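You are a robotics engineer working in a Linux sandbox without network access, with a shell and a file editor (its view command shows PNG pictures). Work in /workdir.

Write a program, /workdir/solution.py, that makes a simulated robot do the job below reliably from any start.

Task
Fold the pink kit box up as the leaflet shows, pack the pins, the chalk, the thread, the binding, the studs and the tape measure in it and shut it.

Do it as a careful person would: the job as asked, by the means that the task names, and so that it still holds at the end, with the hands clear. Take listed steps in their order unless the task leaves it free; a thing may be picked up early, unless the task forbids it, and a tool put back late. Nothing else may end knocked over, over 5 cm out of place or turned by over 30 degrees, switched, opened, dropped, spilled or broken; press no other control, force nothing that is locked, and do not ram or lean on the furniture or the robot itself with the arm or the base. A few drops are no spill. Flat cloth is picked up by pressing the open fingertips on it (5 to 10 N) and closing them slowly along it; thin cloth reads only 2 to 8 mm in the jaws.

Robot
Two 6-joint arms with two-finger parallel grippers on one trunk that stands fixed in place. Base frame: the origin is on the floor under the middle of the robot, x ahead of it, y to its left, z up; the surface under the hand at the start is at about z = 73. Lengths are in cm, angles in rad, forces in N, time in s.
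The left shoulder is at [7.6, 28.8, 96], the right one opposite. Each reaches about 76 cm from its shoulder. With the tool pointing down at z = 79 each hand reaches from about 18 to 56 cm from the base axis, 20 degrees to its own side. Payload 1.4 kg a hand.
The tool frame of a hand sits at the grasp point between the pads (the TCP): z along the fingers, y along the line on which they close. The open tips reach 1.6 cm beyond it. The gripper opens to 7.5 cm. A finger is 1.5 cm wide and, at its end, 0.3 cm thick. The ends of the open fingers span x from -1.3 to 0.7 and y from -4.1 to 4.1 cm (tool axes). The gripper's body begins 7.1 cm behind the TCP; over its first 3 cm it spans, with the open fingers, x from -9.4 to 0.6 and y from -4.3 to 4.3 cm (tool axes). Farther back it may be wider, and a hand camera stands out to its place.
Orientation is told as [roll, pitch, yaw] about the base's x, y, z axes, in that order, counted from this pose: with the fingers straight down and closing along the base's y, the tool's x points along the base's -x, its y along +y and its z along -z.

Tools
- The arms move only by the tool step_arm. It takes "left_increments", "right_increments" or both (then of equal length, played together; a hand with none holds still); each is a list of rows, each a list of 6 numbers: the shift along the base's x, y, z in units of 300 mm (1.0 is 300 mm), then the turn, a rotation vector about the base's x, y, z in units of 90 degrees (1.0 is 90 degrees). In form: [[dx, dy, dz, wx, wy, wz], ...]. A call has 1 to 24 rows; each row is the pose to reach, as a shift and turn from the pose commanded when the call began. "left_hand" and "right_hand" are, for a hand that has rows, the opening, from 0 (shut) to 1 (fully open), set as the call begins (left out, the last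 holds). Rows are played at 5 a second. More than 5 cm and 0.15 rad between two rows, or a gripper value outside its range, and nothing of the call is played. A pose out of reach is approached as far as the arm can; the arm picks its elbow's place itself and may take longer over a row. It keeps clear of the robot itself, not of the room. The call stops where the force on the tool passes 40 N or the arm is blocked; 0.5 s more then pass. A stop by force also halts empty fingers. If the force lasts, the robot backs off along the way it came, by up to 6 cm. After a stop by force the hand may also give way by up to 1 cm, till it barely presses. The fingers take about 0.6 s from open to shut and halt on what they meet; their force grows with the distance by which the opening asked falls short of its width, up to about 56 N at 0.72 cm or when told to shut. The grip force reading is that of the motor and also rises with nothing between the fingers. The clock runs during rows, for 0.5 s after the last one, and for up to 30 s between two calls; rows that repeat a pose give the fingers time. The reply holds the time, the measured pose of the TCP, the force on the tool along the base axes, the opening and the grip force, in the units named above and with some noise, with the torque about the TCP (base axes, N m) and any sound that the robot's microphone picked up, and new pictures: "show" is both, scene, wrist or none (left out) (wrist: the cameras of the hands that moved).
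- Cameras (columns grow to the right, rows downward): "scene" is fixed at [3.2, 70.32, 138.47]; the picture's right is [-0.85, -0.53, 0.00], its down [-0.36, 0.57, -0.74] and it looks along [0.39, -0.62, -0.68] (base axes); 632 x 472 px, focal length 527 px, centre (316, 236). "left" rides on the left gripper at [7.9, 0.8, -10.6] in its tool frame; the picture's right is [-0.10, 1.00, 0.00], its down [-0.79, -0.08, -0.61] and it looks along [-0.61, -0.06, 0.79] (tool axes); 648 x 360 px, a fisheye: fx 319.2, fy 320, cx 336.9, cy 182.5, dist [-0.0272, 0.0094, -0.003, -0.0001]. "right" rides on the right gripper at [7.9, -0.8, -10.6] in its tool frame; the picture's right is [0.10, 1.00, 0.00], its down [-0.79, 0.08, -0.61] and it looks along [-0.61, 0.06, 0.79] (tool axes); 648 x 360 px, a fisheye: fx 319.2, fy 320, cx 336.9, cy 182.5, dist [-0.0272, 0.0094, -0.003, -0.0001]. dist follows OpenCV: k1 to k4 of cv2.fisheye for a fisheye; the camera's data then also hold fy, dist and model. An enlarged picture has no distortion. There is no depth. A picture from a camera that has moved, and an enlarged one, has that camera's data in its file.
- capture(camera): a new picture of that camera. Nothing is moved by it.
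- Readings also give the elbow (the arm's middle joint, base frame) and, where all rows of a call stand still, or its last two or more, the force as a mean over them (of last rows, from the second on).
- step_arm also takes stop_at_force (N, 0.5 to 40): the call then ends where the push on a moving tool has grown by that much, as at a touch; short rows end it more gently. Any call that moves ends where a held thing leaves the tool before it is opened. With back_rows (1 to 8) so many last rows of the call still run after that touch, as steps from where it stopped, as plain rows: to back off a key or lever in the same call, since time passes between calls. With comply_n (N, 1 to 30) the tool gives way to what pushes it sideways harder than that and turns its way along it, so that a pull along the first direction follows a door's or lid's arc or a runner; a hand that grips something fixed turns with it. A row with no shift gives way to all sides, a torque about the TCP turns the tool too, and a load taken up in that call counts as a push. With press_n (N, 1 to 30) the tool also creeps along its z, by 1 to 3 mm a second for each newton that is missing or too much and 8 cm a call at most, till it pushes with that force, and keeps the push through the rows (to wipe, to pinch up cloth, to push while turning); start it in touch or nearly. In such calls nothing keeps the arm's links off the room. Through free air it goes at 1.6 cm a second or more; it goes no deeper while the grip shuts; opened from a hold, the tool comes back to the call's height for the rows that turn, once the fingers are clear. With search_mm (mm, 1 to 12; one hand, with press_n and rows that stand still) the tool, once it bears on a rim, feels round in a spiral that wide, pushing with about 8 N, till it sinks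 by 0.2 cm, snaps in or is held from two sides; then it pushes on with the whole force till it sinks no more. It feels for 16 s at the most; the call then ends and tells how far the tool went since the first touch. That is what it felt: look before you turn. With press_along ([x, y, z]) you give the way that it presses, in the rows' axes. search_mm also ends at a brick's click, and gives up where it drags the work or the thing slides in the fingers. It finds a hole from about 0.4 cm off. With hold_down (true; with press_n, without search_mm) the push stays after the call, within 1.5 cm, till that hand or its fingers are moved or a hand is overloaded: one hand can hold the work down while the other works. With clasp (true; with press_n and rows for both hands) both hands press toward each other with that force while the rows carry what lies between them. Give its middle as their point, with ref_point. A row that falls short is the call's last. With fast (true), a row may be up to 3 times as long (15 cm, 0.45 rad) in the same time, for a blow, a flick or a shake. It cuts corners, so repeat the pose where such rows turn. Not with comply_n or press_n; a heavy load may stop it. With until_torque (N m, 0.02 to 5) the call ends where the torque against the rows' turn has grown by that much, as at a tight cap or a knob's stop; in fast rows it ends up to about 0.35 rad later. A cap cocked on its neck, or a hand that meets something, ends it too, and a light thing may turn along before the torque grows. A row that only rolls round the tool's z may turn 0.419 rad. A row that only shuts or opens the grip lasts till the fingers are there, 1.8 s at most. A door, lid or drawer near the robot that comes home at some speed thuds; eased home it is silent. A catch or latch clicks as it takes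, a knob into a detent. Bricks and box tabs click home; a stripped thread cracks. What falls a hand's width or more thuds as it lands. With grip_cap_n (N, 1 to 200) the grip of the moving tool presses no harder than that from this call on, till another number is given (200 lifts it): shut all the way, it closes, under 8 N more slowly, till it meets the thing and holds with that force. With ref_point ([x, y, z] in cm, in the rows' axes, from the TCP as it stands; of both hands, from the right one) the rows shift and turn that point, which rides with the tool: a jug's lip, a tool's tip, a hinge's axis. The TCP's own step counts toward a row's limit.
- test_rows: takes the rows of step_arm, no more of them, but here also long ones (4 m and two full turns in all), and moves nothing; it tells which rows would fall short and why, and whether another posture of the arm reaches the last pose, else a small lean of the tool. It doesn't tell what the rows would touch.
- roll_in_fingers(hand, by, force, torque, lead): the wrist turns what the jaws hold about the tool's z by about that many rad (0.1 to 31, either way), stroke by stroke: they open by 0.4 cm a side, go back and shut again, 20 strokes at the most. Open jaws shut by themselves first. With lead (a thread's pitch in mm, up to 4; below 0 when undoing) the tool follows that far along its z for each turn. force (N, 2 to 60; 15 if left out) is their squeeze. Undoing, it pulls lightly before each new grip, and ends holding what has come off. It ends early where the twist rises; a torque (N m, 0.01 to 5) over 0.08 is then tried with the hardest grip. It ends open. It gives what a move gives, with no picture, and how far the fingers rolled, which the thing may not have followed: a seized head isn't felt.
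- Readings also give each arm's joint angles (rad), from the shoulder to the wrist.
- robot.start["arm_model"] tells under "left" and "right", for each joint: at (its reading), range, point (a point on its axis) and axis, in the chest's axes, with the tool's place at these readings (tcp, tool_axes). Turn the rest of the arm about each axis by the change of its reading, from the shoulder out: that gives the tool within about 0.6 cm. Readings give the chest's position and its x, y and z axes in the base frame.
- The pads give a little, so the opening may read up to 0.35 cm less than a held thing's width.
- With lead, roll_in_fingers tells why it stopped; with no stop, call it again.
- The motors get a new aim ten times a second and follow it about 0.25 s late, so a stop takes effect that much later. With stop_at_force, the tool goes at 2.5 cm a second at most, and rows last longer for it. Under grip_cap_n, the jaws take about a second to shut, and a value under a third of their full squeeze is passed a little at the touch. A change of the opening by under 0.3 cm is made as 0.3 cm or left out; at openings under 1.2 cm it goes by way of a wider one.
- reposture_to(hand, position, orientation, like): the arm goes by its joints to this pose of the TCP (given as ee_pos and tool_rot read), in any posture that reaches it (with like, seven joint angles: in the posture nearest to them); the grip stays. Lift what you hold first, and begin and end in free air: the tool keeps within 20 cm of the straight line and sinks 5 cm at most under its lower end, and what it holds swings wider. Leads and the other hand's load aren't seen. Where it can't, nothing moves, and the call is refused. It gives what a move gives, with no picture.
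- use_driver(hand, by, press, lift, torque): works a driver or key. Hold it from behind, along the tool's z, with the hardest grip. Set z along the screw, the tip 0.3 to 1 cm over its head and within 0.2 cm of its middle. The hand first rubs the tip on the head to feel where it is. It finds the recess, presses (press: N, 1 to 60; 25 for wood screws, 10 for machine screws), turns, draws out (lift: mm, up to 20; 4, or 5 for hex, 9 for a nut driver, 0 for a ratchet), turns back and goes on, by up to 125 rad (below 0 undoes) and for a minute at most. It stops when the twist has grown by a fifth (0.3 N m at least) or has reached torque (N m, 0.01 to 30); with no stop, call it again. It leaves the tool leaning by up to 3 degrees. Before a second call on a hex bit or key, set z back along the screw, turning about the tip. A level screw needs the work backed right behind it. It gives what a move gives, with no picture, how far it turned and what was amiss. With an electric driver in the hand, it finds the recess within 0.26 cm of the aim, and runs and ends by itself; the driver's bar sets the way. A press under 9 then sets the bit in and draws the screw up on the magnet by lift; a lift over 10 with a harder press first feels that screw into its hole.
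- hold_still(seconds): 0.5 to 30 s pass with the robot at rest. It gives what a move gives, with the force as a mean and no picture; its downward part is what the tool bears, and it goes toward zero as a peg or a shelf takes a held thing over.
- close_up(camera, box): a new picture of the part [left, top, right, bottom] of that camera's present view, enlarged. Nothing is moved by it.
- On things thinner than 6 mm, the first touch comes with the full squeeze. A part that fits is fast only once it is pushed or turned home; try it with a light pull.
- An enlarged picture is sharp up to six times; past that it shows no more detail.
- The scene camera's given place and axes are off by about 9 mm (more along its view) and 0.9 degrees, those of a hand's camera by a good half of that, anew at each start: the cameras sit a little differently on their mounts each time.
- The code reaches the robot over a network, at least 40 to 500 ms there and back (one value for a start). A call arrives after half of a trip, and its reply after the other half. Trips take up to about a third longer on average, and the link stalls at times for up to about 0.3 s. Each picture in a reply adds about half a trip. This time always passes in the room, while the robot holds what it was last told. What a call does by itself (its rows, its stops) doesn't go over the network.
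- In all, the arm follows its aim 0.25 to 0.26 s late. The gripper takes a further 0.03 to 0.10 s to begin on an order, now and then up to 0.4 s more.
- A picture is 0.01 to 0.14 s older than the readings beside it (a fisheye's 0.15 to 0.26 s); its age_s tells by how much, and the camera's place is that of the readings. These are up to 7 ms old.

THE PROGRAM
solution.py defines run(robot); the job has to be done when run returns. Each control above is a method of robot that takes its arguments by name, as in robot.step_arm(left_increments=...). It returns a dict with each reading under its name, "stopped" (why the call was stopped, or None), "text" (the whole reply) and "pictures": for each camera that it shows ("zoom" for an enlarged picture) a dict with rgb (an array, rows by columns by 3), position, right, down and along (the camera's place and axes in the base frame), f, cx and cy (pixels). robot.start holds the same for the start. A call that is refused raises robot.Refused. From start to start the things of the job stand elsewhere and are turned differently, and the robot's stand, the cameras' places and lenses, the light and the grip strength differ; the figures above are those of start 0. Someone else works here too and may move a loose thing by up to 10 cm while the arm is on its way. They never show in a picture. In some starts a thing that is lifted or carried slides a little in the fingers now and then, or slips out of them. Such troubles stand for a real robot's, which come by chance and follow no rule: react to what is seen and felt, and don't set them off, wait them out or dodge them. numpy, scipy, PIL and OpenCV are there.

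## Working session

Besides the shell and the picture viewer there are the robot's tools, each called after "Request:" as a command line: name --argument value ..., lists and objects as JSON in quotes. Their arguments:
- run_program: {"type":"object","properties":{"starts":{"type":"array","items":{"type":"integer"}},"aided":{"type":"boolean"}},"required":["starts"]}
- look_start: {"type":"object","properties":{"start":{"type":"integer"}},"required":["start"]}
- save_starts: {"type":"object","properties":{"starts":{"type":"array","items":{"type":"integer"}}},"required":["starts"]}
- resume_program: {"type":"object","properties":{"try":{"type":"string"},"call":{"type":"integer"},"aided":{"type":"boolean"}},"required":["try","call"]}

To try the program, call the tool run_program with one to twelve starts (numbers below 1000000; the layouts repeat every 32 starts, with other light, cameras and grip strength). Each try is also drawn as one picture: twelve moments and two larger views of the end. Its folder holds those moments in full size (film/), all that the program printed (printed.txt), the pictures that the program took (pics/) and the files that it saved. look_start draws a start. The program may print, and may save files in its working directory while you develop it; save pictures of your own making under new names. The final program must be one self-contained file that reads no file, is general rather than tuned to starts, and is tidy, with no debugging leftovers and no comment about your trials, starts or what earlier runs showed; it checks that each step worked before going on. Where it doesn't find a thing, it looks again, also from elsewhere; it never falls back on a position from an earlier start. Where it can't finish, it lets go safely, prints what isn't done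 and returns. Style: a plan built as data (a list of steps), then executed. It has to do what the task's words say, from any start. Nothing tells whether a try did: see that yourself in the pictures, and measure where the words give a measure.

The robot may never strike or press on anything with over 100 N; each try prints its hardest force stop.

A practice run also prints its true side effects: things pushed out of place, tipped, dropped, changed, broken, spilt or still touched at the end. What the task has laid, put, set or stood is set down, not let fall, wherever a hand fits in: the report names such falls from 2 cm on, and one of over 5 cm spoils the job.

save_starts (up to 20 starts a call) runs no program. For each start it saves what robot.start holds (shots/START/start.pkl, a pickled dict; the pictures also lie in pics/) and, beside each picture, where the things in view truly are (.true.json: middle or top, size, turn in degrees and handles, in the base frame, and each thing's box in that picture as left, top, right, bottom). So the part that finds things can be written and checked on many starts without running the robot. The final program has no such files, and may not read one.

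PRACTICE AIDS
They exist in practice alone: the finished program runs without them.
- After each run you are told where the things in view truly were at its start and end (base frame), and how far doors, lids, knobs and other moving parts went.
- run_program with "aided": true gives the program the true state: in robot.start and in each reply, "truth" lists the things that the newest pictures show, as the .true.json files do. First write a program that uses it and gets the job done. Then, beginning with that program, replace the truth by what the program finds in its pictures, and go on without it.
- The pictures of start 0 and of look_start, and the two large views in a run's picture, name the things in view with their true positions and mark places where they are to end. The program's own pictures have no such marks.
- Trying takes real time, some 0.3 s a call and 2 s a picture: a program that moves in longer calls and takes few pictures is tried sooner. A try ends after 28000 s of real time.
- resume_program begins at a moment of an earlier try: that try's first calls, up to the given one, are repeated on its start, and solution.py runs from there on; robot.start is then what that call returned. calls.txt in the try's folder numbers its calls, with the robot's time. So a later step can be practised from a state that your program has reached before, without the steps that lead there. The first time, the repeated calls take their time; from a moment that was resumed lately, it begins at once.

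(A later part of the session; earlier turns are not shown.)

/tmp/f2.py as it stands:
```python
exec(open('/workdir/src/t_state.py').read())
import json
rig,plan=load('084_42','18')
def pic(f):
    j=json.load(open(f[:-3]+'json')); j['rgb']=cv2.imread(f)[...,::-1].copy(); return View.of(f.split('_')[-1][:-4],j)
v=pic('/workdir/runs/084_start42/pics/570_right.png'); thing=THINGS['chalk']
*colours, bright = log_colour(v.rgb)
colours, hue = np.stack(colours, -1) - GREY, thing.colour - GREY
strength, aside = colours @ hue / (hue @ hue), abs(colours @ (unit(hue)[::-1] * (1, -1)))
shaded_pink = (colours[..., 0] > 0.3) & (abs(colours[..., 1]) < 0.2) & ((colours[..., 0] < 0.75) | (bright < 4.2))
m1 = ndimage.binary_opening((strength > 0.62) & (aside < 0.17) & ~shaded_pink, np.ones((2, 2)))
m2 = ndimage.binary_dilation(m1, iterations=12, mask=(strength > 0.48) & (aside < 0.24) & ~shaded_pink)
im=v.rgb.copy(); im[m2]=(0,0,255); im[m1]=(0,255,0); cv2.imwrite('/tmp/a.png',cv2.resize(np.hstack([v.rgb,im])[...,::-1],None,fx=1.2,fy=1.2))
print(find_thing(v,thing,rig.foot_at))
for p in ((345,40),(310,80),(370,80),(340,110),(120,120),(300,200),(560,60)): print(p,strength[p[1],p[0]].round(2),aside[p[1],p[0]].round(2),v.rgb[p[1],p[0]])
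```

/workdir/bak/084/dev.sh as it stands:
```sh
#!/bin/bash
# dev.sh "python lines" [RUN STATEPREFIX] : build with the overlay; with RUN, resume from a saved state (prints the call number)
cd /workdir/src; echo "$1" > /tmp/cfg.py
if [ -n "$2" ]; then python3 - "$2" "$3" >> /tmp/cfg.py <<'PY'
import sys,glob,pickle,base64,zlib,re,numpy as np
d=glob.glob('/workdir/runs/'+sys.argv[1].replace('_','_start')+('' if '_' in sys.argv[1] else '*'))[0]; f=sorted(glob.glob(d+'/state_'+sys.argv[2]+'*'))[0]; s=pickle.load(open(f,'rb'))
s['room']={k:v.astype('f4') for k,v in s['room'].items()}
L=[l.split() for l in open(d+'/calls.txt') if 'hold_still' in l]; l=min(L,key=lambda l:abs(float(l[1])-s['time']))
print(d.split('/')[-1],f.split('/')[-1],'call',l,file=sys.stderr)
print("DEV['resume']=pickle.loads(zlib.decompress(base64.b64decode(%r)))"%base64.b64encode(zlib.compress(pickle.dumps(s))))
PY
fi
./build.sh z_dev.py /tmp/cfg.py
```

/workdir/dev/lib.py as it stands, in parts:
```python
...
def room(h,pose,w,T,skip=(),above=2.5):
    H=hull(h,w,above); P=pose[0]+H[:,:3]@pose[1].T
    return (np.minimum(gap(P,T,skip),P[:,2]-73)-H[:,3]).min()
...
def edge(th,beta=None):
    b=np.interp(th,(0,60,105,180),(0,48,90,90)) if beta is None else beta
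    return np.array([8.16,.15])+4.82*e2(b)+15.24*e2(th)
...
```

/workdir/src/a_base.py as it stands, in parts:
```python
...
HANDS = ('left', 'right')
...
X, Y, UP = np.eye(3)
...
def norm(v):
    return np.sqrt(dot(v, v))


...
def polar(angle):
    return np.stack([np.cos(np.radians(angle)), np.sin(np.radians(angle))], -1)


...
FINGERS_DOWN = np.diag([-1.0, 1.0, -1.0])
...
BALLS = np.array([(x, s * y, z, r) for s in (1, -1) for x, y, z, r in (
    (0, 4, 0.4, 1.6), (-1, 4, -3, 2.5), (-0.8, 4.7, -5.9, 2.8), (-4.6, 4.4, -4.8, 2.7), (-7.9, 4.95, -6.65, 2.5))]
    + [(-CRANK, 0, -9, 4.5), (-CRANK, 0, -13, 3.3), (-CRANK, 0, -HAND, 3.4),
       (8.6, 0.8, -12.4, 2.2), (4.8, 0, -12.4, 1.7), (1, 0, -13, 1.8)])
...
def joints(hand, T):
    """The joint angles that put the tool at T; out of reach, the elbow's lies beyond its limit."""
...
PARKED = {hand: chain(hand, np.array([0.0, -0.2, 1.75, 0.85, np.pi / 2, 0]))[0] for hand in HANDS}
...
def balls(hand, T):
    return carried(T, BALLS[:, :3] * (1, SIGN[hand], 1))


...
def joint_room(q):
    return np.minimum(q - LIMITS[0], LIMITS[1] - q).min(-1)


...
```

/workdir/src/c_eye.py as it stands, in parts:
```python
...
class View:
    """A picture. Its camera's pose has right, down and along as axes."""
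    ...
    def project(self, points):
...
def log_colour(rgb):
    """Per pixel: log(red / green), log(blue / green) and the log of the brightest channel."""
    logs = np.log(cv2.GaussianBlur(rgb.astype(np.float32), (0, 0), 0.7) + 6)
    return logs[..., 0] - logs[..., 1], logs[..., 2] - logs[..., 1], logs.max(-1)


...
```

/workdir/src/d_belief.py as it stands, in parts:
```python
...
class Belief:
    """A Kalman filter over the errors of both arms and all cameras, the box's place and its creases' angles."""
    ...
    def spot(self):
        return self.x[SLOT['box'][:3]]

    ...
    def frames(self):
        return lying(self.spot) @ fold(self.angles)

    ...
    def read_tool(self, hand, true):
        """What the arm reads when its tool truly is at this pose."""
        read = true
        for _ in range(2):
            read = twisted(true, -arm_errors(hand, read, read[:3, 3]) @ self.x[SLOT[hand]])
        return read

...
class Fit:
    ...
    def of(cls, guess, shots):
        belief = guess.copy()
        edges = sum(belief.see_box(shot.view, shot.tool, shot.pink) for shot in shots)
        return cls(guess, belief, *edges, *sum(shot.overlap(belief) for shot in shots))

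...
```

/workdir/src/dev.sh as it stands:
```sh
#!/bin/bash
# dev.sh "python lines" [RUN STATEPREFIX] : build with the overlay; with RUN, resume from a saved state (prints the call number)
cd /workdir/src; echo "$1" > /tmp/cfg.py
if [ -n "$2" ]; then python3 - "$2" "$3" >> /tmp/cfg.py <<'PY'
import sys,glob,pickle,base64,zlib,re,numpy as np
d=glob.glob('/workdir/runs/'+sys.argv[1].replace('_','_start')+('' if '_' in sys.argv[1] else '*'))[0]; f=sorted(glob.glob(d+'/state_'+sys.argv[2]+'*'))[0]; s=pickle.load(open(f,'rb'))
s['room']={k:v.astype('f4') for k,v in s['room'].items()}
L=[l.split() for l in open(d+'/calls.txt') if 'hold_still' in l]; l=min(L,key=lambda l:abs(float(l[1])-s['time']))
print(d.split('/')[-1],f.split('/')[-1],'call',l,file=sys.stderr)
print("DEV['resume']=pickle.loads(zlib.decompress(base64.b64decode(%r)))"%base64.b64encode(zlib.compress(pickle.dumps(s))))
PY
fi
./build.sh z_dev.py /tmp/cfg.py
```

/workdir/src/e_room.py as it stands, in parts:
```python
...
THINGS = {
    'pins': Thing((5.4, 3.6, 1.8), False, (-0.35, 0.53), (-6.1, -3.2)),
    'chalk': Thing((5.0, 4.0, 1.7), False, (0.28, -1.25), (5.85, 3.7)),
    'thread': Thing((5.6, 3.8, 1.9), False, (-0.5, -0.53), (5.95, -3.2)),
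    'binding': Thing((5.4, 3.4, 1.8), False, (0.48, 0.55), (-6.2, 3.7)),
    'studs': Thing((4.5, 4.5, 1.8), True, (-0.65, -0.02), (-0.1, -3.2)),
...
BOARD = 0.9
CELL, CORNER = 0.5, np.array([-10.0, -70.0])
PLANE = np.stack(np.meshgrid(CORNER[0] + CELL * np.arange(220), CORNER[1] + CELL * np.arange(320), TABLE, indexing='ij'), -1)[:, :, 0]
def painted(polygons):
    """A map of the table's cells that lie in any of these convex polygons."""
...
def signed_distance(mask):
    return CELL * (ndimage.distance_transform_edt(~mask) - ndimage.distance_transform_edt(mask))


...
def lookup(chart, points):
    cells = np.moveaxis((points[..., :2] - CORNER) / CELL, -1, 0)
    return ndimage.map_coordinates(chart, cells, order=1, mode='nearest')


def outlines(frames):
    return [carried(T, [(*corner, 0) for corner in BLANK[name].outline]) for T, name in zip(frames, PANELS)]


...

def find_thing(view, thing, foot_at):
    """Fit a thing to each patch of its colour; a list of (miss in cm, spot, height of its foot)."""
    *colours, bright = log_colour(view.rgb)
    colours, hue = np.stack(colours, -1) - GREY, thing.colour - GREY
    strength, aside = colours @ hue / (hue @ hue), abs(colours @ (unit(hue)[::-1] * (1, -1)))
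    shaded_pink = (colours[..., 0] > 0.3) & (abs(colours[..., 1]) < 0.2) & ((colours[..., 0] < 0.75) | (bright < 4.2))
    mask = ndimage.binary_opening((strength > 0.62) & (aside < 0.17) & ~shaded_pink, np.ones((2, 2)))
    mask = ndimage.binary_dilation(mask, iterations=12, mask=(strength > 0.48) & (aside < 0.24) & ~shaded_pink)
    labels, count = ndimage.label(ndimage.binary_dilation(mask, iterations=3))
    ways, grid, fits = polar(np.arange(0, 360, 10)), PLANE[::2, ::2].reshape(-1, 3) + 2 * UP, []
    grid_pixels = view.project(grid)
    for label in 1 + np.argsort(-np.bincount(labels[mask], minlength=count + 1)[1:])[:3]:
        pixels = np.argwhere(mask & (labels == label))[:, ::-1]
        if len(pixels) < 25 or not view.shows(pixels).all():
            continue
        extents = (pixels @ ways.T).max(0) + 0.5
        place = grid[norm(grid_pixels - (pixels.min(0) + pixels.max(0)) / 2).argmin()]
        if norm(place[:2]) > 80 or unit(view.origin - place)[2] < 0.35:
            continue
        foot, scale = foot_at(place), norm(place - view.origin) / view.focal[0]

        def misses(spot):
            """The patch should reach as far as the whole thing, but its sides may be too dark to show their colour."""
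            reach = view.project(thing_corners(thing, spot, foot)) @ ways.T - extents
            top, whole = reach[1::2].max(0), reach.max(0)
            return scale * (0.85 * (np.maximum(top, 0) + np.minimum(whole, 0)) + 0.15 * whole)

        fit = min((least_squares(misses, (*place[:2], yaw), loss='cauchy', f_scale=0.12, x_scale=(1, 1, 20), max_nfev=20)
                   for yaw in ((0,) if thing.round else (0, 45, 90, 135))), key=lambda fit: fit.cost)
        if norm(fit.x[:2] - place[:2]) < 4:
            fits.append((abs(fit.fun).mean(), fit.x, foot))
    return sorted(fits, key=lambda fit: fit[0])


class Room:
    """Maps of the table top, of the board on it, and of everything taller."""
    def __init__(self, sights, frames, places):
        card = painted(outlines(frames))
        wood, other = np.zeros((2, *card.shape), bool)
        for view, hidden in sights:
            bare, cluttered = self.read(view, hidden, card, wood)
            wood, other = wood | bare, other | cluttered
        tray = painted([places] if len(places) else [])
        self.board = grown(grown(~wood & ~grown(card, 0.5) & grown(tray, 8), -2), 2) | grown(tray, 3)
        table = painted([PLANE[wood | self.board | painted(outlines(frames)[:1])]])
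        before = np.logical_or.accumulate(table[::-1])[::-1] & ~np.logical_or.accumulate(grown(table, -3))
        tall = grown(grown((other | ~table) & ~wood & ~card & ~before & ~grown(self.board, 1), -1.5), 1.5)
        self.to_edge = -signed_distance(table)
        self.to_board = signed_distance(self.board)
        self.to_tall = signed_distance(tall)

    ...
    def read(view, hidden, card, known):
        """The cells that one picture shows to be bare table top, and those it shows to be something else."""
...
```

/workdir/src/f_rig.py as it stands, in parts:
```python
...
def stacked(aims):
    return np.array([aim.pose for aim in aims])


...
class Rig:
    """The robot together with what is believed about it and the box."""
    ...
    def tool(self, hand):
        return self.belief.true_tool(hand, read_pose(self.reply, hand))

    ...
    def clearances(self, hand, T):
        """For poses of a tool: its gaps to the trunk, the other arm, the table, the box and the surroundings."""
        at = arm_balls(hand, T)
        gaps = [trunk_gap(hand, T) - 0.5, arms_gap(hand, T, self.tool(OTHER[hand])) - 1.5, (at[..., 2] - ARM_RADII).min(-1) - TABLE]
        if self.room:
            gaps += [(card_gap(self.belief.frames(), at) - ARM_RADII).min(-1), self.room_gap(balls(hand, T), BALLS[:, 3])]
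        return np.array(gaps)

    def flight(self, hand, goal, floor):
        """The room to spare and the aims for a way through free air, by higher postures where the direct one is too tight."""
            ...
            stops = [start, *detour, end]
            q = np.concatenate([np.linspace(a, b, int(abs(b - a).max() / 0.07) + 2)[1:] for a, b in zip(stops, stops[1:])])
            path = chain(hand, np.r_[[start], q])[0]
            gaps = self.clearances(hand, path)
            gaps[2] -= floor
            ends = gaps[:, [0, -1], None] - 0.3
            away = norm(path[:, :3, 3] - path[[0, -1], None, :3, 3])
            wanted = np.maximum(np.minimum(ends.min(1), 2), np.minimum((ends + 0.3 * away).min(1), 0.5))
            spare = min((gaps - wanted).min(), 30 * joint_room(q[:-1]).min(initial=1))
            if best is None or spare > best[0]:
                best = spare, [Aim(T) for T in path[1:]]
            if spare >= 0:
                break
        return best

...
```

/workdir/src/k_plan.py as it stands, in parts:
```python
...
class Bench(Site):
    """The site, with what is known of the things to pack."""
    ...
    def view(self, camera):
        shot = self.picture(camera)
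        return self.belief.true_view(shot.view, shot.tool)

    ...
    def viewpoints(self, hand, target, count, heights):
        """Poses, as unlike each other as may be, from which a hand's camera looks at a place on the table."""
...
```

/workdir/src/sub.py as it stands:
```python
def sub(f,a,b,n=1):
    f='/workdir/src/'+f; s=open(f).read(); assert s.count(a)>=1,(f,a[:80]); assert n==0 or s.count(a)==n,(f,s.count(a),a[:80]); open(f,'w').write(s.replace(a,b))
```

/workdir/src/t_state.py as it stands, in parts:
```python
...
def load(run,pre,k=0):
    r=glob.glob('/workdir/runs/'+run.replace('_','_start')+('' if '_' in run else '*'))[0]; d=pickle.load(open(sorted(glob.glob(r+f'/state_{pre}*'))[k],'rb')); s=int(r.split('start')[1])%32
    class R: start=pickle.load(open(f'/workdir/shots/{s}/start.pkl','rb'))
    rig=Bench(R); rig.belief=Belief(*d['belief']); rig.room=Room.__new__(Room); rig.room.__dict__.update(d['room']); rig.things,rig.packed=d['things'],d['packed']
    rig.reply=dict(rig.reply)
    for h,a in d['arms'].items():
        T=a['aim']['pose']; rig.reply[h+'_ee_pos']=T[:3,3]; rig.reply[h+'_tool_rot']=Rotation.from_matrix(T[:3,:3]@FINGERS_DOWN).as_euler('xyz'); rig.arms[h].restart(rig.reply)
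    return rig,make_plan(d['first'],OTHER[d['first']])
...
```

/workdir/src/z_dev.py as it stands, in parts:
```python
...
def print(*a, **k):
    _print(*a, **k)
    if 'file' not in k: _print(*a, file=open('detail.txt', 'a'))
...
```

View /tmp/a.png

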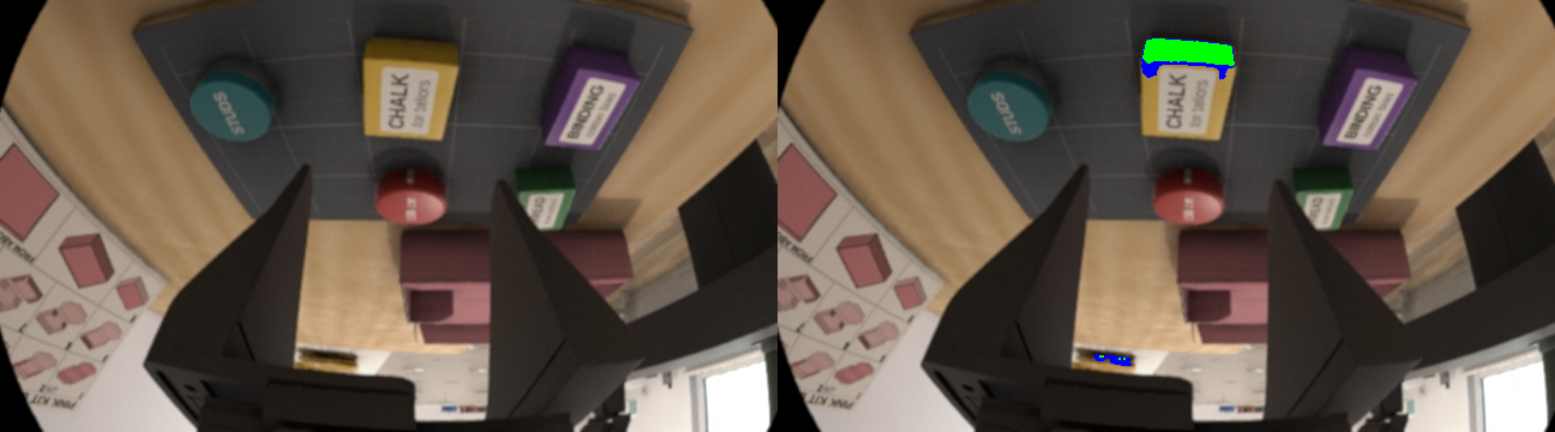

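```bash
cd /workdir/src; cat >> z_dev.py <<'E'
_fly = Rig.fly
def dev_fly(self, hand, goal, width=None, floor=0):
    try: _fly(self, hand, goal, width, floor)
    except Trouble as t:
        if 'no free way' in str(t):
            pickle.dump(dict(belief=(self.belief.x, self.belief.P), room=self.room and self.room.__dict__, packed=self.packed, things=self.things, reply={k: v for k, v in self.reply.items() if k != 'pictures'}, hand=hand, goal=goal, floor=floor), open(f"noway_{self.reply['time']:06.1f}.pkl", 'wb'))
        raise
Rig.fly = dev_fly
E
./dev.sh "DEV.update(stop=0)"
cat > /tmp/f3.py <<'E'
exec(open('/workdir/src/t_state.py').read())
for run,pre in (('084_43','21'),('084_45','16'),('084_46','19')):
    rig,plan=load(run,pre); print(run,rig.belief.spot)
    def put(h,T): rig.reply[h+'_ee_pos']=T[:3,3]; rig.reply[h+'_tool_rot']=Rotation.from_matrix(T[:3,:3]@FINGERS_DOWN).as_euler('xyz')
    for h in HANDS: put(h,PARKED[h])
    for h in HANDS:
        for T in list(rig.viewpoints(h,rig.belief.spot[:2],2,(24,28)))+[PARKED[h]]:
            sp,path=rig.flight(h,T,15 if T is not PARKED[h] else 0); g=rig.clearances(h,np.r_[[rig.tool(h)],stacked(path)])
            print(h,T[:3,3].round(0),joints(h,T),round(sp,1),len(path),'min',g.min(1).round(1),'ends',g[:,0].round(0),g[:,-1].round(0)); put(h,rig.belief.read_tool(h,T))
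E
python3 /tmp/f3.py; cd ..; for r in 43 45 46; do ./det 084_$r -t 3 4; done
```

```text
2453 ../solution.py
084_43 [  38.21   11.03 -366.8 ]
left [39. 12. 97.] [ 0.87  0.39  1.62  1.19  2.2  -1.47] 1.5 22 min [10.4 15.4 21.8 17.2  3.5] ends [10. 43. 22. 27. 12.] [14. 15. 22. 17.  3.]
left [38. 10. 97.] [0.2  0.21 1.87 0.92 0.96 1.82] -2.9 57 min [13.9 12.3 21.8 17.2 -0.8] ends [14. 15. 22. 17.  3.] [18. 29. 22. 17.  8.]
left [ 40.  30. 108.] [-0.   -0.2   1.75  0.85  1.57 -0.  ] 1.8 26 min [10.9 29.4 22.  17.4  3.8] ends [18. 29. 22. 17.  8.] [11. 44. 22. 27. 13.]
right [45.  3. 97.] [ 0.86  0.75  0.92  1.26  1.81 -1.79] 4.3 26 min [10.4  7.9 21.3 16.5 10.8] ends [10. 44. 22. 39. 11.] [21.  8. 21. 16. 11.]
right [ 23. -25. 101.] [ 0.37 -0.51  2.08  1.28  1.45 -0.92] -0.7 27 min [ 3.2  7.5 21.2 16.5  1.3] ends [21.  8. 21. 16. 11.] [ 3. 40. 22. 34.  3.]
right [ 40. -30. 108.] [ 0.   -0.2   1.75  0.85  1.57  0.  ] 0.8 14 min [ 3.2 37.2 21.7 34.1  2.8] ends [ 3. 40. 22. 34.  3.] [11. 44. 22. 39. 11.]
084_45 [38.99  5.13 10.83]
left [40.  6. 97.] [ 0.95  0.61  1.29  1.35  2.19 -1.37] 2.5 20 min [10.3  8.9 21.6 17.1  4.5] ends [10. 43. 22. 23. 19.] [15.  9. 22. 17.  5.]
left [31.  6. 97.] [0.39 0.05 2.04 0.78 1.   1.52] -2.9 48 min [13.6  7.9 20.7 15.9 -0.9] ends [15.  9. 22. 17.  5.] [14. 26. 21. 16.  4.]
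left [ 40.  30. 108.] [-0.   -0.2   1.75  0.85  1.57 -0.  ] 0.6 22 min [10.7 26.5 20.9 15.9  2.6] ends [14. 26. 21. 16.  4.] [11. 43. 22. 23. 19.]
right [46. -3. 97.] [ 0.75  0.55  1.24  1.11  1.78 -1.89] 0.4 27 min [11.  14.4 21.4 16.8  2.4] ends [11. 43. 22. 35.  2.] [22. 14. 21. 17. 11.]
right [31.  4. 97.] [0.67 0.21 1.87 0.63 1.09 1.82] -4.2 69 min [13.6 13.5 20.9 15.9 -2.2] ends [22. 14. 21. 17. 11.] [14. 18. 21. 16.  3.]
right [ 40. -30. 108.] [ 0.   -0.2   1.75  0.85  1.57  0.  ] 0.1 26 min [10.9 18.  11.   9.1  2.1] ends [14. 18. 21. 16.  3.] [11. 43. 22. 35.  2.]
084_46 [  37.66   -1.16 -355.31]
left [ 38.  31. 101.] [-0.03 -0.08  1.79  1.21  1.34 -1.83] 5.0 26 min [10.6 42.  22.  21.5 16.4] ends [11. 43. 22. 25. 23.] [14. 43. 22. 22. 17.]
left [30. -0. 97.] [0.59 0.09 2.01 0.66 1.06 1.74] 1.6 52 min [ 9.1 21.7 19.7 15.2  3.6] ends [14. 43. 22. 22. 17.] [13. 22. 21. 16.  6.]
left [ 40.  30. 108.] [-0.   -0.2   1.75  0.85  1.57 -0.  ] 3.9 25 min [10.9 21.7 20.9 15.9  5.9] ends [13. 22. 21. 16.  6.] [11. 44. 22. 25. 23.]
right [37. -9. 97.] [ 0.91  0.01  2.1   0.61  2.05 -1.81] 1.8 26 min [10.3 20.9 20.9 16.   3.8] ends [10. 44. 22. 31. 18.] [12. 21. 21. 16.  4.]
right [30.  6. 97.] [0.81 0.33 1.57 1.02 1.36 1.88] -3.1 65 min [12.  12.7 20.9 16.  -1.1] ends [12. 21. 21. 16.  4.] [13. 14. 21. 16.  6.]
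right [ 40. -30. 108.] [ 0.   -0.2   1.75  0.85  1.57  0.  ] 4.2 27 min [10.9 14.2 21.4 16.4  6.2] ends [13. 14. 21. 16.  6.] [11. 43. 22. 31. 19.]
109 things {'pins': 1.5, 'chalk': 0.6, 'thread': 0.4, 'binding': 0.5, 'studs': 0.5, 'tape measure': 0.7}
114 == 0 lifting the left side ([-10.6, 0.0], 1, 0) 2.0
123 see l 0.93 (41,19,-90) e[-0.4 -0.2 0.2]
138 STOP stopped in row 5 (left hand): the force on the tool passed its limit at 40 N  []
While lifting the left side: stopped in row 5 (left hand): the force on the tool passed its limit at 40 N 
189 see llrr 0.94 !bw8/20 (41,19,-90) e[-0.3 -0. 0.2]
192 == 0 lifting the left side ([-10.6, 0.0], 1, 0) 2.0
204 see l 0.94 (41,19,-90) e[-0.3 -0.1 0.2]
224 see l 0.78 (41,19,-90) e[-0.2 -0.2 0.1] ls=8/5
--
1524 thing binding True [0.03] [-0.4 -0.2 -0.2] [-6.4 4.1 450.6]
1527 == 21 packing the studs ('right', (-12, 300, 0)) 2.0
1532 thing studs True [0.08] [-0.2 -0.4 0. ] 
1556 thing studs True [0.09] [-0.5 -0.1 0. ] 
While packing the studs: the studs slipped out
While drawing back: no free way for the left arm
1618 == 21 packing the studs ('right', (-12, 300, 0)) 2.0
1634 thing studs True [0.08] [-0.4 -0.3 0. ] 
1648 see r 1.00 (38,11,-7) e[-0.5 -0.1 0.5]
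1655 see r 1.00 (38,11,-7) e[-0.4 -0.1 0.3]
--
1823 == 24 shutting the lid ([0, 0], 1, 0) 1.4
1830 see r 0.98 (36,13,11) e[-0.3 -0.1 -0.2]
1852 see rs 0.90 (36,13,11) e[-0.4 -0.1 -0.2] bw=91/90 l=57/58 lbe=87/90
1899 STOP None ['right hand out of reach, approached as far as the arm can: row 4 (row 4: joint 4 at its end (1 is at the shoulder); short by 0.9 cm and 0.0 rad)']
While shutting the lid: the arm fell short
1959 see llrr 0.93 MENDED (35,14,10) e[-0.1 0.1 0.1] l=89/95 lf=65/85
The box is folded, packed and shut.
cpu 147
1178 see l 0.83 (39,5,11) e[-0. 0.6 0.8] lf=23/9
1179 == 16 folding the lid flap ([0.0, 28.2], 1, 0) 2.0
1184 see l 0.88 (39,5,11) e[-0. 0.7 0.8] lf=12/9
While folding the lid flap: the flap is not between the jaws
While drawing back: no free way for the left arm
1249 == 15 lifting the lid flap ([0.0, 28.2], 1, 0) 2.0
1258 see l 0.96 (39,5,11) e[-0. 0.7 0.7] lf=8/9
1276 see l 0.88 (39,5,11) e[-0. 0.6 0.8] lf=26/30
1278 == 16 folding the lid flap ([0.0, 28.2], 1, 0) 2.0
--
1329 == 17 packing the pins ('right', (-24, 180, 0)) 2.0
1338 thing pins False [] [0.1 1.6 -0.2] 
1342 thing pins True [0.02, 1.33] [1.6 1.7 1.6] 
While packing the pins: the pins lay elsewhere
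1389 see llrr 0.81 (39,4,11) e[0.2 0.6 1.6]
1391 == 17 packing the pins ('right', (-12, 180, 13)) 2.0
1395 thing pins False [0.33] [1.6 1.7 1.6] 
1398 thing pins True [0.07, 1.26] [0.6 1.3 1.6] 
1319 thing chalk True [0.11] [-0.3 -0.5 0.1] [5.7 4.3 450.4]
1322 == 19 packing the thread ('right', (0, 180, 0)) 2.0
1328 thing thread True [0.07] [-0.7 -0.7 0.4] 
While packing the thread: the jaws did not close on the thread
While drawing back: no free way for the right arm
1473 == 19 packing the thread ('right', (0, 180, 0)) 2.0
1478 thing thread True [0.04] [-0.8 -0.6 -0.7] 
1480 thing thread True [0.05] [-0.8 -0.8 0. ] 
1492 see r 0.91 (38,-1,5) e[-0.5 -0.4 -0.3]
```

Request:
run_program --starts '[44]' --aided true

```text
start 44: the program ran to its end; ended at 54 s after 22 calls; force stops 0; side effects: none; picture: runs/087_start44/film.png
truly, at the start (base frame, cm): pink kit box middle [43.1, 24.2, 73.1], turned 11.0 degrees; pins middle [50.1, -30.8, 74.8], turned 154.0 degrees; pink kit box inside top [43.0, 24.4, 73.3], turned 11.0 degrees; chalk middle [46.2, -18.2, 74.7], turned 144.0 degrees; thread middle [59.1, -15.2, 74.8], turned 158.0 degrees; binding middle [50.7, -10.4, 74.8], turned 147.0 degrees; studs middle [41.8, -26.0, 74.8], turned 150.0 degrees; tape measure middle [54.4, -22.9, 74.8], turned 150.0 degrees; small work board middle [50.4, -20.6, 73.4], turned 150.0 degrees; pink kit box left front ear middle [32.4, 11.1, 73.1], turned to -0.0 degrees (shut 90.0, open 0.0); pink kit box left side middle [30.3, 21.6, 73.1], turned to 0.0 degrees (shut 90.0, open 0.0); pink kit box wall top middle [45.7, 11.2, 73.1], turned to -0.0 degrees (shut 90.0, open 0.0); pink kit box front wall middle [45.2, 13.9, 73.1], turned to -0.0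 degrees (shut 90.0, open 0.0); pink kit box inner wall middle [46.2, 8.6, 73.1], turned to -0.0 degrees (shut 90.0, open 0.0); pink kit box left back ear middle [28.2, 31.9, 73.1], turned to 0.0 degrees (shut 90.0, open 0.0); pink kit box back wall middle [41.0, 34.6, 73.1], turned to -0.0 degrees (shut 90.0, open 0.0)
truly, at the end (base frame, cm): pink kit box middle [43.1, 24.2, 73.1], turned 11.0 degrees; pins middle [50.1, -30.8, 74.8], turned 154.0 degrees; pink kit box inside top [43.0, 24.4, 73.3], turned 11.0 degrees; chalk middle [46.2, -18.2, 74.7], turned 144.0 degrees; thread middle [59.1, -15.2, 74.8], turned 158.0 degrees; binding middle [50.7, -10.4, 74.8], turned 147.0 degrees; studs middle [41.8, -26.0, 74.8], turned 150.0 degrees; tape measure middle [54.4, -22.9, 74.8], turned 150.0 degrees; pink kit box back wall middle [41.0, 34.6, 73.1], turned to -0.0 degrees (shut 90.0, open 0.0); pink kit box left back ear middle [28.2, 31.9, 73.1], turned to 0.0 degrees (shut 90.0, open 0.0); small work board middle [50.4, -20.6, 73.4], turned 150.0 degrees; pink kit box left side middle [30.3, 21.6, 73.1], turned to 0.0 degrees (shut 90.0, open 0.0); pink kit box lid middle [38.9, 44.5, 73.1], turned to 0.0 degrees (shut 90.0, open 0.0); pink kit box right back ear middle [53.7, 37.1, 73.1], turned to 0.0 degrees (shut 90.0, open 0.0); pink kit box right side middle [55.9, 26.8, 73.1], turned to 0.0 degrees (shut 90.0, open 0.0); pink kit box front wall middle [45.2, 13.9, 73.1], turned to -0.0 degrees (shut 90.0, open 0.0)
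truly, parts that move: pink kit box left front ear turns from 90 (shut) to 0 (open) degrees: -0 at the start, -0 to -0 on the way, -0 at the end; pink kit box left side turns from 90 (shut) to 0 (open) degrees: 0 at the start, 0 to 0 on the way, 0 at the end; pink kit box wall top turns from 90 (shut) to 0 (open) degrees: -0 at the start, -0 to -0 on the way, -0 at the end; pink kit box front wall turns from 90 (shut) to 0 (open) degrees: -0 at the start, -0 to -0 on the way, -0 at the end; pink kit box inner wall turns from 90 (shut) to 0 (open) degrees: -0 at the start, -0 to -0 on the way, -0 at the end; pink kit box left back ear turns from 90 (shut) to 0 (open) degrees: 0 at the start, 0 to 0 on the way, 0 at the end; pink kit box back wall turns from 90 (shut) to 0 (open) degrees: -0 at the start, -0 to -0 on the way, -0 at the end; pink kit box lid turns from 90 (shut) to 0 (open) degrees: 0 at the start, 0 to 0 on the way, 0 at the end
Not done: everything (no free way for the right arm)
cpu 9
```

```bash
cd /workdir; cat /tmp/rm.py | head -30; cat > /tmp/f4.py <<'E'
exec(open('/workdir/src/t_state.py').read())
def draw(rig,pts=()):
    r=rig.room; im=np.zeros((*r.to_tall.shape,3),np.uint8)+40; im[r.to_edge>0]=(120,170,210); im[r.to_board<0]=(90,90,90); im[r.to_tall<0]=(0,0,200); im[painted(outlines(rig.belief.frames()))]=(200,150,250)
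    for p in pts: cv2.circle(im,tuple(((p[:2]-CORNER)/CELL)[::-1].astype(int).tolist()),3,(0,255,0),-1)
    return im[::-1,::-1]
def loadno(f):
    d=pickle.load(open(f,'rb'))
    class R: start=d['reply']
    rig=Bench(R); rig.belief=Belief(*d['belief']); rig.room=Room.__new__(Room); rig.room.__dict__.update(d['room']); rig.things,rig.packed=d['things'],d['packed']; return rig,d
if __name__=='__main__':
  ims=[]
  for f in glob.glob('/workdir/runs/087_start44/noway*'):
    rig,d=loadno(f); h=d['hand']; sp,path=rig.flight(h,d['goal'],d['floor']); P=np.r_[[rig.tool(h)],stacked(path)]; g=rig.clearances(h,P)
    print(h,P[0,:3,3],joints(h,P[0]),P[-1,:3,3],sp,g.min(1),g[:,0],g[:,-1]); b=balls(h,P[g[4].argmin()]); w=b[(lookup(rig.room.to_tall,b)-BALLS[:,3]).argmin()]; print(w); ims.append(draw(rig,[w]))
  for run,pre in (('084_43','21'),('084_45','16'),('084_46','19'),('084_42','18'),('084_67','18'),('084_71','18'),('084_72','18')):
    rig,plan=load(run,pre); ims.append(draw(rig))
  ims+=[0*ims[0]]*(-len(ims)%4); cv2.imwrite('/tmp/a.png',np.vstack([np.hstack(ims[i:i+4]) for i in range(0,len(ims),4)]))
E
python3 /tmp/f4.py
```

```text
import sys; a=sys.argv[1:]; sys.argv=sys.argv[:1]
exec(open('/workdir/src/t_plan.py').read().split("if __name__")[0])
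ims=[]
for s in map(int,a):
    rig=make(s); r=rig.room; im=np.full((*PLANE.shape[:2],3),60,np.uint8); im[r.to_edge>0]=(150,190,210); im[r.to_board<0]=(200,200,200); im[r.to_tall<0]=(0,0,160); im[painted(outlines(rig.belief.frames()))]=(200,130,255)
    for n,(p,f) in rig.things.items(): cv2.circle(im,tuple(int(v) for v in ((p[:2]-CORNER)/CELL)[::-1]),4,(0,120,0),-1)
    for h in HANDS: cv2.circle(im,tuple(int(v) for v in ((SHOULDER[h][:2]-CORNER)/CELL)[::-1]),5,(255,255,255),-1)
    im[::20,::2]=0; im[::2,::20]=0
    im=cv2.resize(im[::-1,::-1],(480,330),interpolation=cv2.INTER_NEAREST); cv2.putText(im,str(s),(5,25),0,.9,(255,255,255),2)
    sc=cv2.resize(rig.reply['pictures']['scene']['rgb'][...,::-1],(442,330)); ims.append(np.hstack([im,sc]))
if len(ims)%2: ims.append(0*ims[0])
cv2.imwrite('/tmp/a.png',np.vstack([np.hstack(ims[i:i+2]) for i in range(0,len(ims),2)]))
right [29.9  25.57 82.32] [1.12 1.2  0.63 1.01 1.67 1.89] [ 40.16 -30.   107.7 ] -1.5797613005390834 [5.18 0.42 6.08 5.8  7.27] [5.18 4.31 6.08 5.8  8.14] [10.93 43.29 21.99 44.14 11.5 ]
[ 30.89  12.26 103.37]
```

View /tmp/a.png

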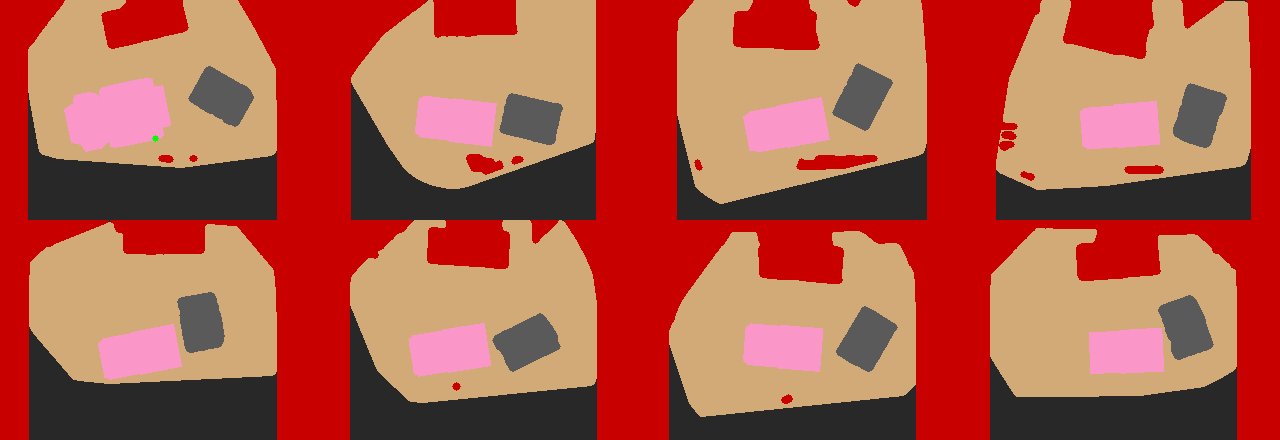

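```bash
cd /workdir; awk '$2>1320 && $2<1345' runs/084_start46/calls.txt; ./det 084_46 1300 1500; ./pt 084_46 1328 1478 1480; grep -E "^r 13[23]" runs/084_start46/free.txt
```

```text
501 1320.5 s capture
502 1322.0 s hold_still
503 1327.7 s step_arm
504 1327.9 s capture
505 1329.6 s step_arm
506 1331.1 s step_arm
507 1336.3 s step_arm
508 1338.0 s step_arm
509 1339.4 s step_arm
510 1341.6 s step_arm
1310 see r 0.75 !lbe10/22 (38,-1,5) e[-0.5 -0.4 -0.4]
1319 see r 0.84 !lbe10/22 (38,-1,5) e[-0.4 -0.4 -0.3]
1319 thing chalk True [0.11] [-0.3 -0.5 0.1] [5.7 4.3 450.4]
1322 == 19 packing the thread ('right', (0, 180, 0)) 2.0
1328 thing thread True [0.07] [-0.7 -0.7 0.4] 
While packing the thread: the jaws did not close on the thread
While drawing back: no free way for the right arm
1473 == 19 packing the thread ('right', (0, 180, 0)) 2.0
1478 thing thread True [0.04] [-0.8 -0.6 -0.7] 
1480 thing thread True [0.05] [-0.8 -0.8 0. ] 
1492 see r 0.91 (38,-1,5) e[-0.5 -0.4 -0.3]
1500 see r 0.94 (38,-1,5) e[-0.5 -0.4 -0.3]
1500 thing thread True [0.13] [-0.6 -0.5 0.3] [5.8 -2.5 450.6]
145 145 ['553_right.png', '607_right.png', '609_right.png']
r 1328 0.24 -0.22 0.28 0.1 -0.27 -0.05 0.05 0.1 -0.03 0.38 0.35 2.07 0.69 1.56 -1.05
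r 1330 0.11 -0.11 0.08 0.12 -0.21 -0.07 0.11 -0.13 -0.08 0.4 0.43 2.14 0.55 1.56 -1.03
```

View /tmp/a.png

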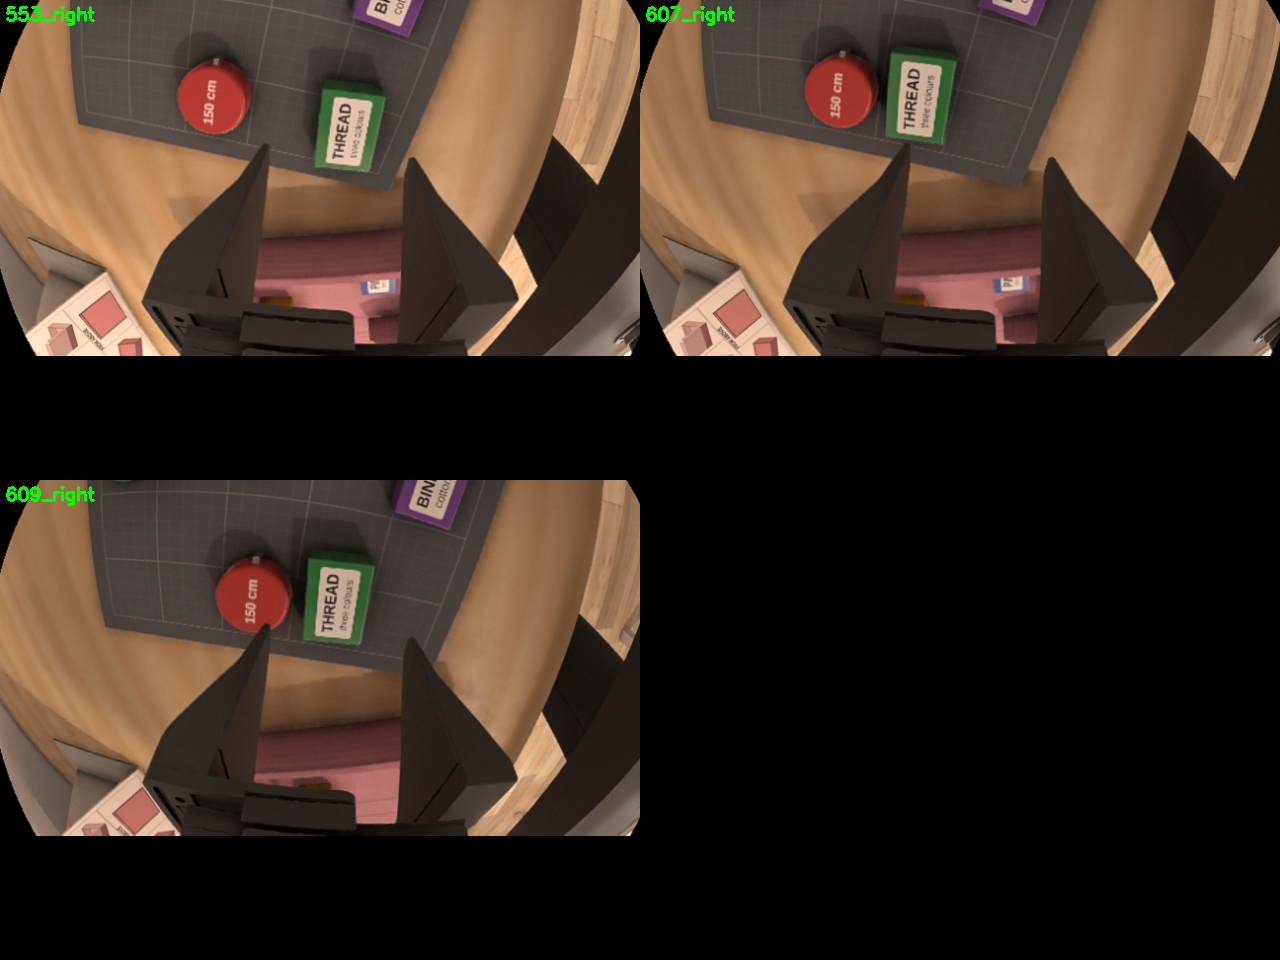

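```bash
cd /workdir/src; python3 - <<'E'
exec(open('sub.py').read())
# flights: the comfort margin counts less than real room
sub('f_rig.py',"""            spare = min((gaps - wanted).min(), 30 * joint_room(q[:-1]).min(initial=1))
""","""            comfort = np.clip(wanted - gaps, 0, np.maximum(wanted - 0.5, 0))
            spare = min((gaps - wanted + 0.7 * comfort).min(), 30 * joint_room(q[:-1]).min(initial=1))
""")
# room: what is not table right before the robot is the table's edge
sub('e_room.py',"""        self.to_edge = -signed_distance(table)
""","""        edge = tall & (PLANE[..., 0] < 28) & (abs(PLANE[..., 1]) < 42)
        tall, table = tall & ~edge, table & ~np.logical_or.accumulate(edge[::-1])[::-1]
        self.to_edge = -signed_distance(table)
""")
sub('e_room.py','''def find_thing(view, thing, foot_at):
    """Fit a thing to each patch of its colour; a list of (miss in cm, spot, height of its foot)."""
    *colours, bright = log_colour(view.rgb)
''','''def patches_of(rgb, thing):
    """The pixels of the largest patches of a thing's colour; first where it is full, then also where glare pales it."""
    *colours, bright = log_colour(rgb)
''')
sub('e_room.py','''    mask = ndimage.binary_opening((strength > 0.62) & (aside < 0.17) & ~shaded_pink, np.ones((2, 2)))
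    mask = ndimage.binary_dilation(mask, iterations=12, mask=(strength > 0.48) & (aside < 0.24) & ~shaded_pink)
    labels, count = ndimage.label(ndimage.binary_dilation(mask, iterations=3))
    ways, grid, fits = polar(np.arange(0, 360, 10)), PLANE[::2, ::2].reshape(-1, 3) + 2 * UP, []
    grid_pixels = view.project(grid)
    for label in 1 + np.argsort(-np.bincount(labels[mask], minlength=count + 1)[1:])[:3]:
        pixels = np.argwhere(mask & (labels == label))[:, ::-1]
''','''    for core, rim, spread in ((0.62, 0.48, 12), (0.52, 0.33, 90)):
        mask = ndimage.binary_opening((strength > core) & (aside < 0.17) & ~shaded_pink, np.ones((2, 2)))
        mask = ndimage.binary_dilation(mask, iterations=spread, mask=(strength > rim) & (aside < 0.24) & ~shaded_pink)
        labels, count = ndimage.label(ndimage.binary_dilation(mask, iterations=3))
        for label in 1 + np.argsort(-np.bincount(labels[mask], minlength=count + 1)[1:])[:3]:
            yield np.argwhere(mask & (labels == label))[:, ::-1]


def find_thing(view, thing, foot_at):
    """Fit a thing to patches of its colour till one fits well; a list of (miss in cm, spot, height of its foot)."""
    ways, grid, fits = polar(np.arange(0, 360, 10)), PLANE[::2, ::2].reshape(-1, 3) + 2 * UP, []
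    grid_pixels = view.project(grid)
    for pixels in patches_of(view.rgb, thing):
''')
sub('e_room.py','''            fits.append((abs(fit.fun).mean(), fit.x, foot))
''','''            fits.append((abs(fit.fun).mean(), fit.x, foot))
            if fits[-1][0] < 0.1:
                break
''')
E
cat > /tmp/f5.py <<'E'
import sys; exec(open('/workdir/src/t_state.py').read())
import json,multiprocessing as mp
old={}; exec(''.join(open(f).read() for f in sorted(glob.glob('/workdir/bak/084/[a-e]_*.py'))),old)
def job(s):
    st=pickle.load(open(f'/workdir/shots/{s}/start.pkl','rb')); out=[]
    for cam in ('scene','left','right'):
        v=View.of(cam,st['pictures'][cam]); tr=glob.glob(f'/workdir/shots/{s}/**/*{cam}*.true.json',recursive=True); T=json.load(open(tr[0])); T=T if isinstance(T,list) else T.get('things',T); T={t['name']:t for t in T}
        for n,th in THINGS.items():
            r=[]
            for f in (old['find_thing'],find_thing):
                fits=[x for x in f(v,th,lambda p:BOARD) if x[0]<.3]; r.append((fits[0][0],norm(fits[0][1][:2]-T[n]['centre'][:2]) if n in T else 99) if fits else (np.nan,np.nan))
            out.append((s,cam,n,n in T,*r[0],*r[1]))
    return out
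with mp.Pool(4) as p: R=sum(p.map(job,range(32)),[])
A=np.array([r[3:] for r in R],float); print('in view',A[:,0].sum(),'old found',np.isfinite(A[:,1]).sum(),'new',np.isfinite(A[:,3]).sum(),'bad old',(A[:,2]>5).sum(),'bad new',(A[:,4]>5).sum())
print([ (r[:3],np.round(r[4:],2).tolist()) for r in R if r[7]>5 or (np.isfinite(r[4]) and not abs(r[5]-r[7])<.3)])
E
python3 /tmp/f5.py; python3 /tmp/f2.py | head -1
```

```text
in view 576.0 old found 436 new 468 bad old 23 bad new 25
[((0, 'scene', 'binding'), [0.1, 1.0, 0.05, 1.82]), ((0, 'scene', 'studs'), [0.12, 1.43, 0.1, 1.98]), ((0, 'left', 'pins'), [0.12, 9.76, 0.12, 9.76]), ((0, 'left', 'chalk'), [0.15, 7.02, 0.15, 7.02]), ((0, 'left', 'thread'), [0.21, 5.56, 0.21, 5.56]), ((0, 'left', 'binding'), [0.21, 5.65, 0.21, 5.65]), ((0, 'left', 'studs'), [0.16, 11.83, 0.16, 11.83]), ((0, 'left', 'tape measure'), [0.05, 8.37, 0.05, 8.37]), ((2, 'left', 'chalk'), [0.26, 4.36, 0.09, 3.63]), ((3, 'scene', 'chalk'), [0.18, 1.74, 0.14, 2.91]), ((3, 'left', 'thread'), [0.15, 4.95, 0.07, 4.5]), ((3, 'left', 'binding'), [0.18, 4.85, 0.06, 4.49]), ((4, 'left', 'binding'), [0.14, 3.44, 0.05, 2.98]), ((4, 'right', 'chalk'), [0.15, 0.27, 0.09, 0.61]), ((4, 'right', 'thread'), [0.15, 4.02, 0.09, 3.38]), ((5, 'scene', 'chalk'), [0.26, 1.35, 0.07, 0.97]), ((7, 'scene', 'pins'), [0.12, 1.42, 0.07, 1.08]), ((7, 'scene', 'chalk'), [0.17, 1.85, 0.06, 1.25]), ((7, 'scene', 'thread'), [0.15, 2.17, 0.06, 1.75]), ((8, 'scene', 'chalk'), [0.15, 1.97, 0.07, 3.16]), ((8, 'scene', 'binding'), [0.12, 2.48, 0.06, 3.16]), ((8, 'left', 'thread'), [0.25, 5.79, 0.11, 5.77]), ((9, 'scene', 'pins'), [0.1, 5.69, 0.05, 5.4]), ((9, 'scene', 'chalk'), [0.2, 7.12, 0.05, 6.12]), ((9, 'scene', 'binding'), [0.24, 7.1, 0.18, 6.94]), ((9, 'scene', 'studs'), [0.07, 5.96, 0.07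, 5.96]), ((9, 'scene', 'tape measure'), [0.17, 6.7, 0.17, 6.7]), ((9, 'left', 'chalk'), [0.2, 3.51, 0.06, 2.32]), ((10, 'scene', 'chalk'), [0.22, 4.56, 0.06, 3.12]), ((10, 'left', 'chalk'), [0.17, 1.75, 0.06, 1.4]), ((10, 'right', 'pins'), [nan, nan, 0.13, 5.73]), ((10, 'right', 'studs'), [0.1, 5.28, 0.06, 5.14]), ((11, 'scene', 'thread'), [0.18, 2.68, 0.14, 1.89]), ((11, 'left', 'chalk'), [0.12, 1.35, 0.04, 1.78]), ((12, 'scene', 'chalk'), [0.14, 7.06, 0.1, 7.61]), ((12, 'scene', 'thread'), [0.12, 7.06, 0.08, 7.41]), ((12, 'scene', 'binding'), [0.12, 7.09, 0.08, 7.31]), ((12, 'scene', 'tape measure'), [0.11, 7.42, 0.11, 7.42]), ((12, 'left', 'chalk'), [0.21, 1.97, 0.17, 1.53]), ((13, 'scene', 'chalk'), [0.25, 4.62, 0.12, 3.69]), ((13, 'left', 'studs'), [0.1, 5.22, 0.08, 6.05]), ((14, 'scene', 'pins'), [0.17, 1.58, 0.06, 2.49]), ((14, 'scene', 'chalk'), [0.16, 1.49, 0.12, 2.64]), ((14, 'scene', 'binding'), [0.16, 0.81, 0.08, 1.29]), ((14, 'left', 'chalk'), [0.13, 2.2, 0.09, 2.65]), ((16, 'scene', 'chalk'), [0.18, 2.87, 0.12, 4.0]), ((17, 'scene', 'pins'), [0.23, 3.18, 0.17, 2.83]), ((18, 'left', 'chalk'), [0.16, 3.01, 0.04, 2.53]), ((19, 'scene', 'tape measure'), [0.24, 5.44, 0.24, 5.44]), ((19, 'right', 'binding'), [0.2, 2.7, 0.05, 2.31]), ((20, 'scene', 'pins'), [0.29, 3.77, 0.15, 5.17]), ((20, 'scene', 'binding'), [0.23, 3.14, 0.07, 4.38]), ((20, 'left', 'pins'), [0.22, 0.66, 0.17, 1.38]), ((21, 'scene', 'binding'), [0.14, 4.23, 0.09, 4.64]), ((21, 'left', 'chalk'), [0.17, 2.03, 0.07, 2.62]), ((22, 'scene', 'pins'), [0.21, 4.67, 0.12, 3.71]), ((22, 'scene', 'chalk'), [0.2, 3.53, 0.15, 2.92]), ((22, 'scene', 'binding'), [0.14, 2.89, 0.1, 2.57]), ((22, 'scene', 'studs'), [0.11, 3.52, 0.1, 3.16]), ((23, 'scene', 'chalk'), [0.22, 2.89, 0.14, 4.51]), ((23, 'scene', 'binding'),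 [0.13, 4.01, 0.12, 4.66]), ((23, 'scene', 'studs'), [0.13, 5.12, 0.11, 5.59]), ((23, 'left', 'pins'), [0.16, 0.85, 0.13, 1.62]), ((24, 'scene', 'pins'), [0.21, 2.1, 0.17, 1.6]), ((24, 'scene', 'thread'), [0.22, 3.79, 0.13, 2.38]), ((25, 'scene', 'pins'), [0.07, 5.71, 0.07, 5.71]), ((25, 'scene', 'studs'), [0.06, 5.7, 0.06, 5.7]), ((26, 'scene', 'chalk'), [0.2, 2.17, 0.12, 1.85]), ((26, 'scene', 'thread'), [0.15, 1.62, 0.07, 1.16]), ((26, 'scene', 'binding'), [0.15, 1.82, 0.09, 1.5]), ((27, 'scene', 'pins'), [0.17, 4.55, 0.17, 3.98]), ((27, 'scene', 'studs'), [0.08, 5.35, 0.08, 5.35]), ((27, 'left', 'chalk'), [0.2, 1.87, 0.06, 1.32]), ((27, 'left', 'binding'), [0.12, 1.0, 0.03, 0.6]), ((28, 'scene', 'pins'), [0.14, 2.59, 0.06, 2.9]), ((28, 'scene', 'chalk'), [0.17, 2.57, 0.06, 3.16]), ((29, 'scene', 'pins'), [0.14, 0.2, 0.11, 0.58]), ((29, 'scene', 'chalk'), [0.12, 0.5, 0.11, 1.16]), ((29, 'left', 'chalk'), [0.17, 1.97, 0.04, 1.55]), ((30, 'scene', 'chalk'), [0.2, 1.41, 0.1, 2.0]), ((30, 'scene', 'thread'), [0.2, 1.38, 0.1, 1.71]), ((30, 'scene', 'binding'), [0.17, 1.4, 0.09, 1.88])]
[(np.float64(0.05670816438055325), array([ 48.25, -16.65,  93.54]), 0.9), (np.float64(0.8445627019698283), array([ 48.14, -16.38,  96.29]), 0.9)]
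```

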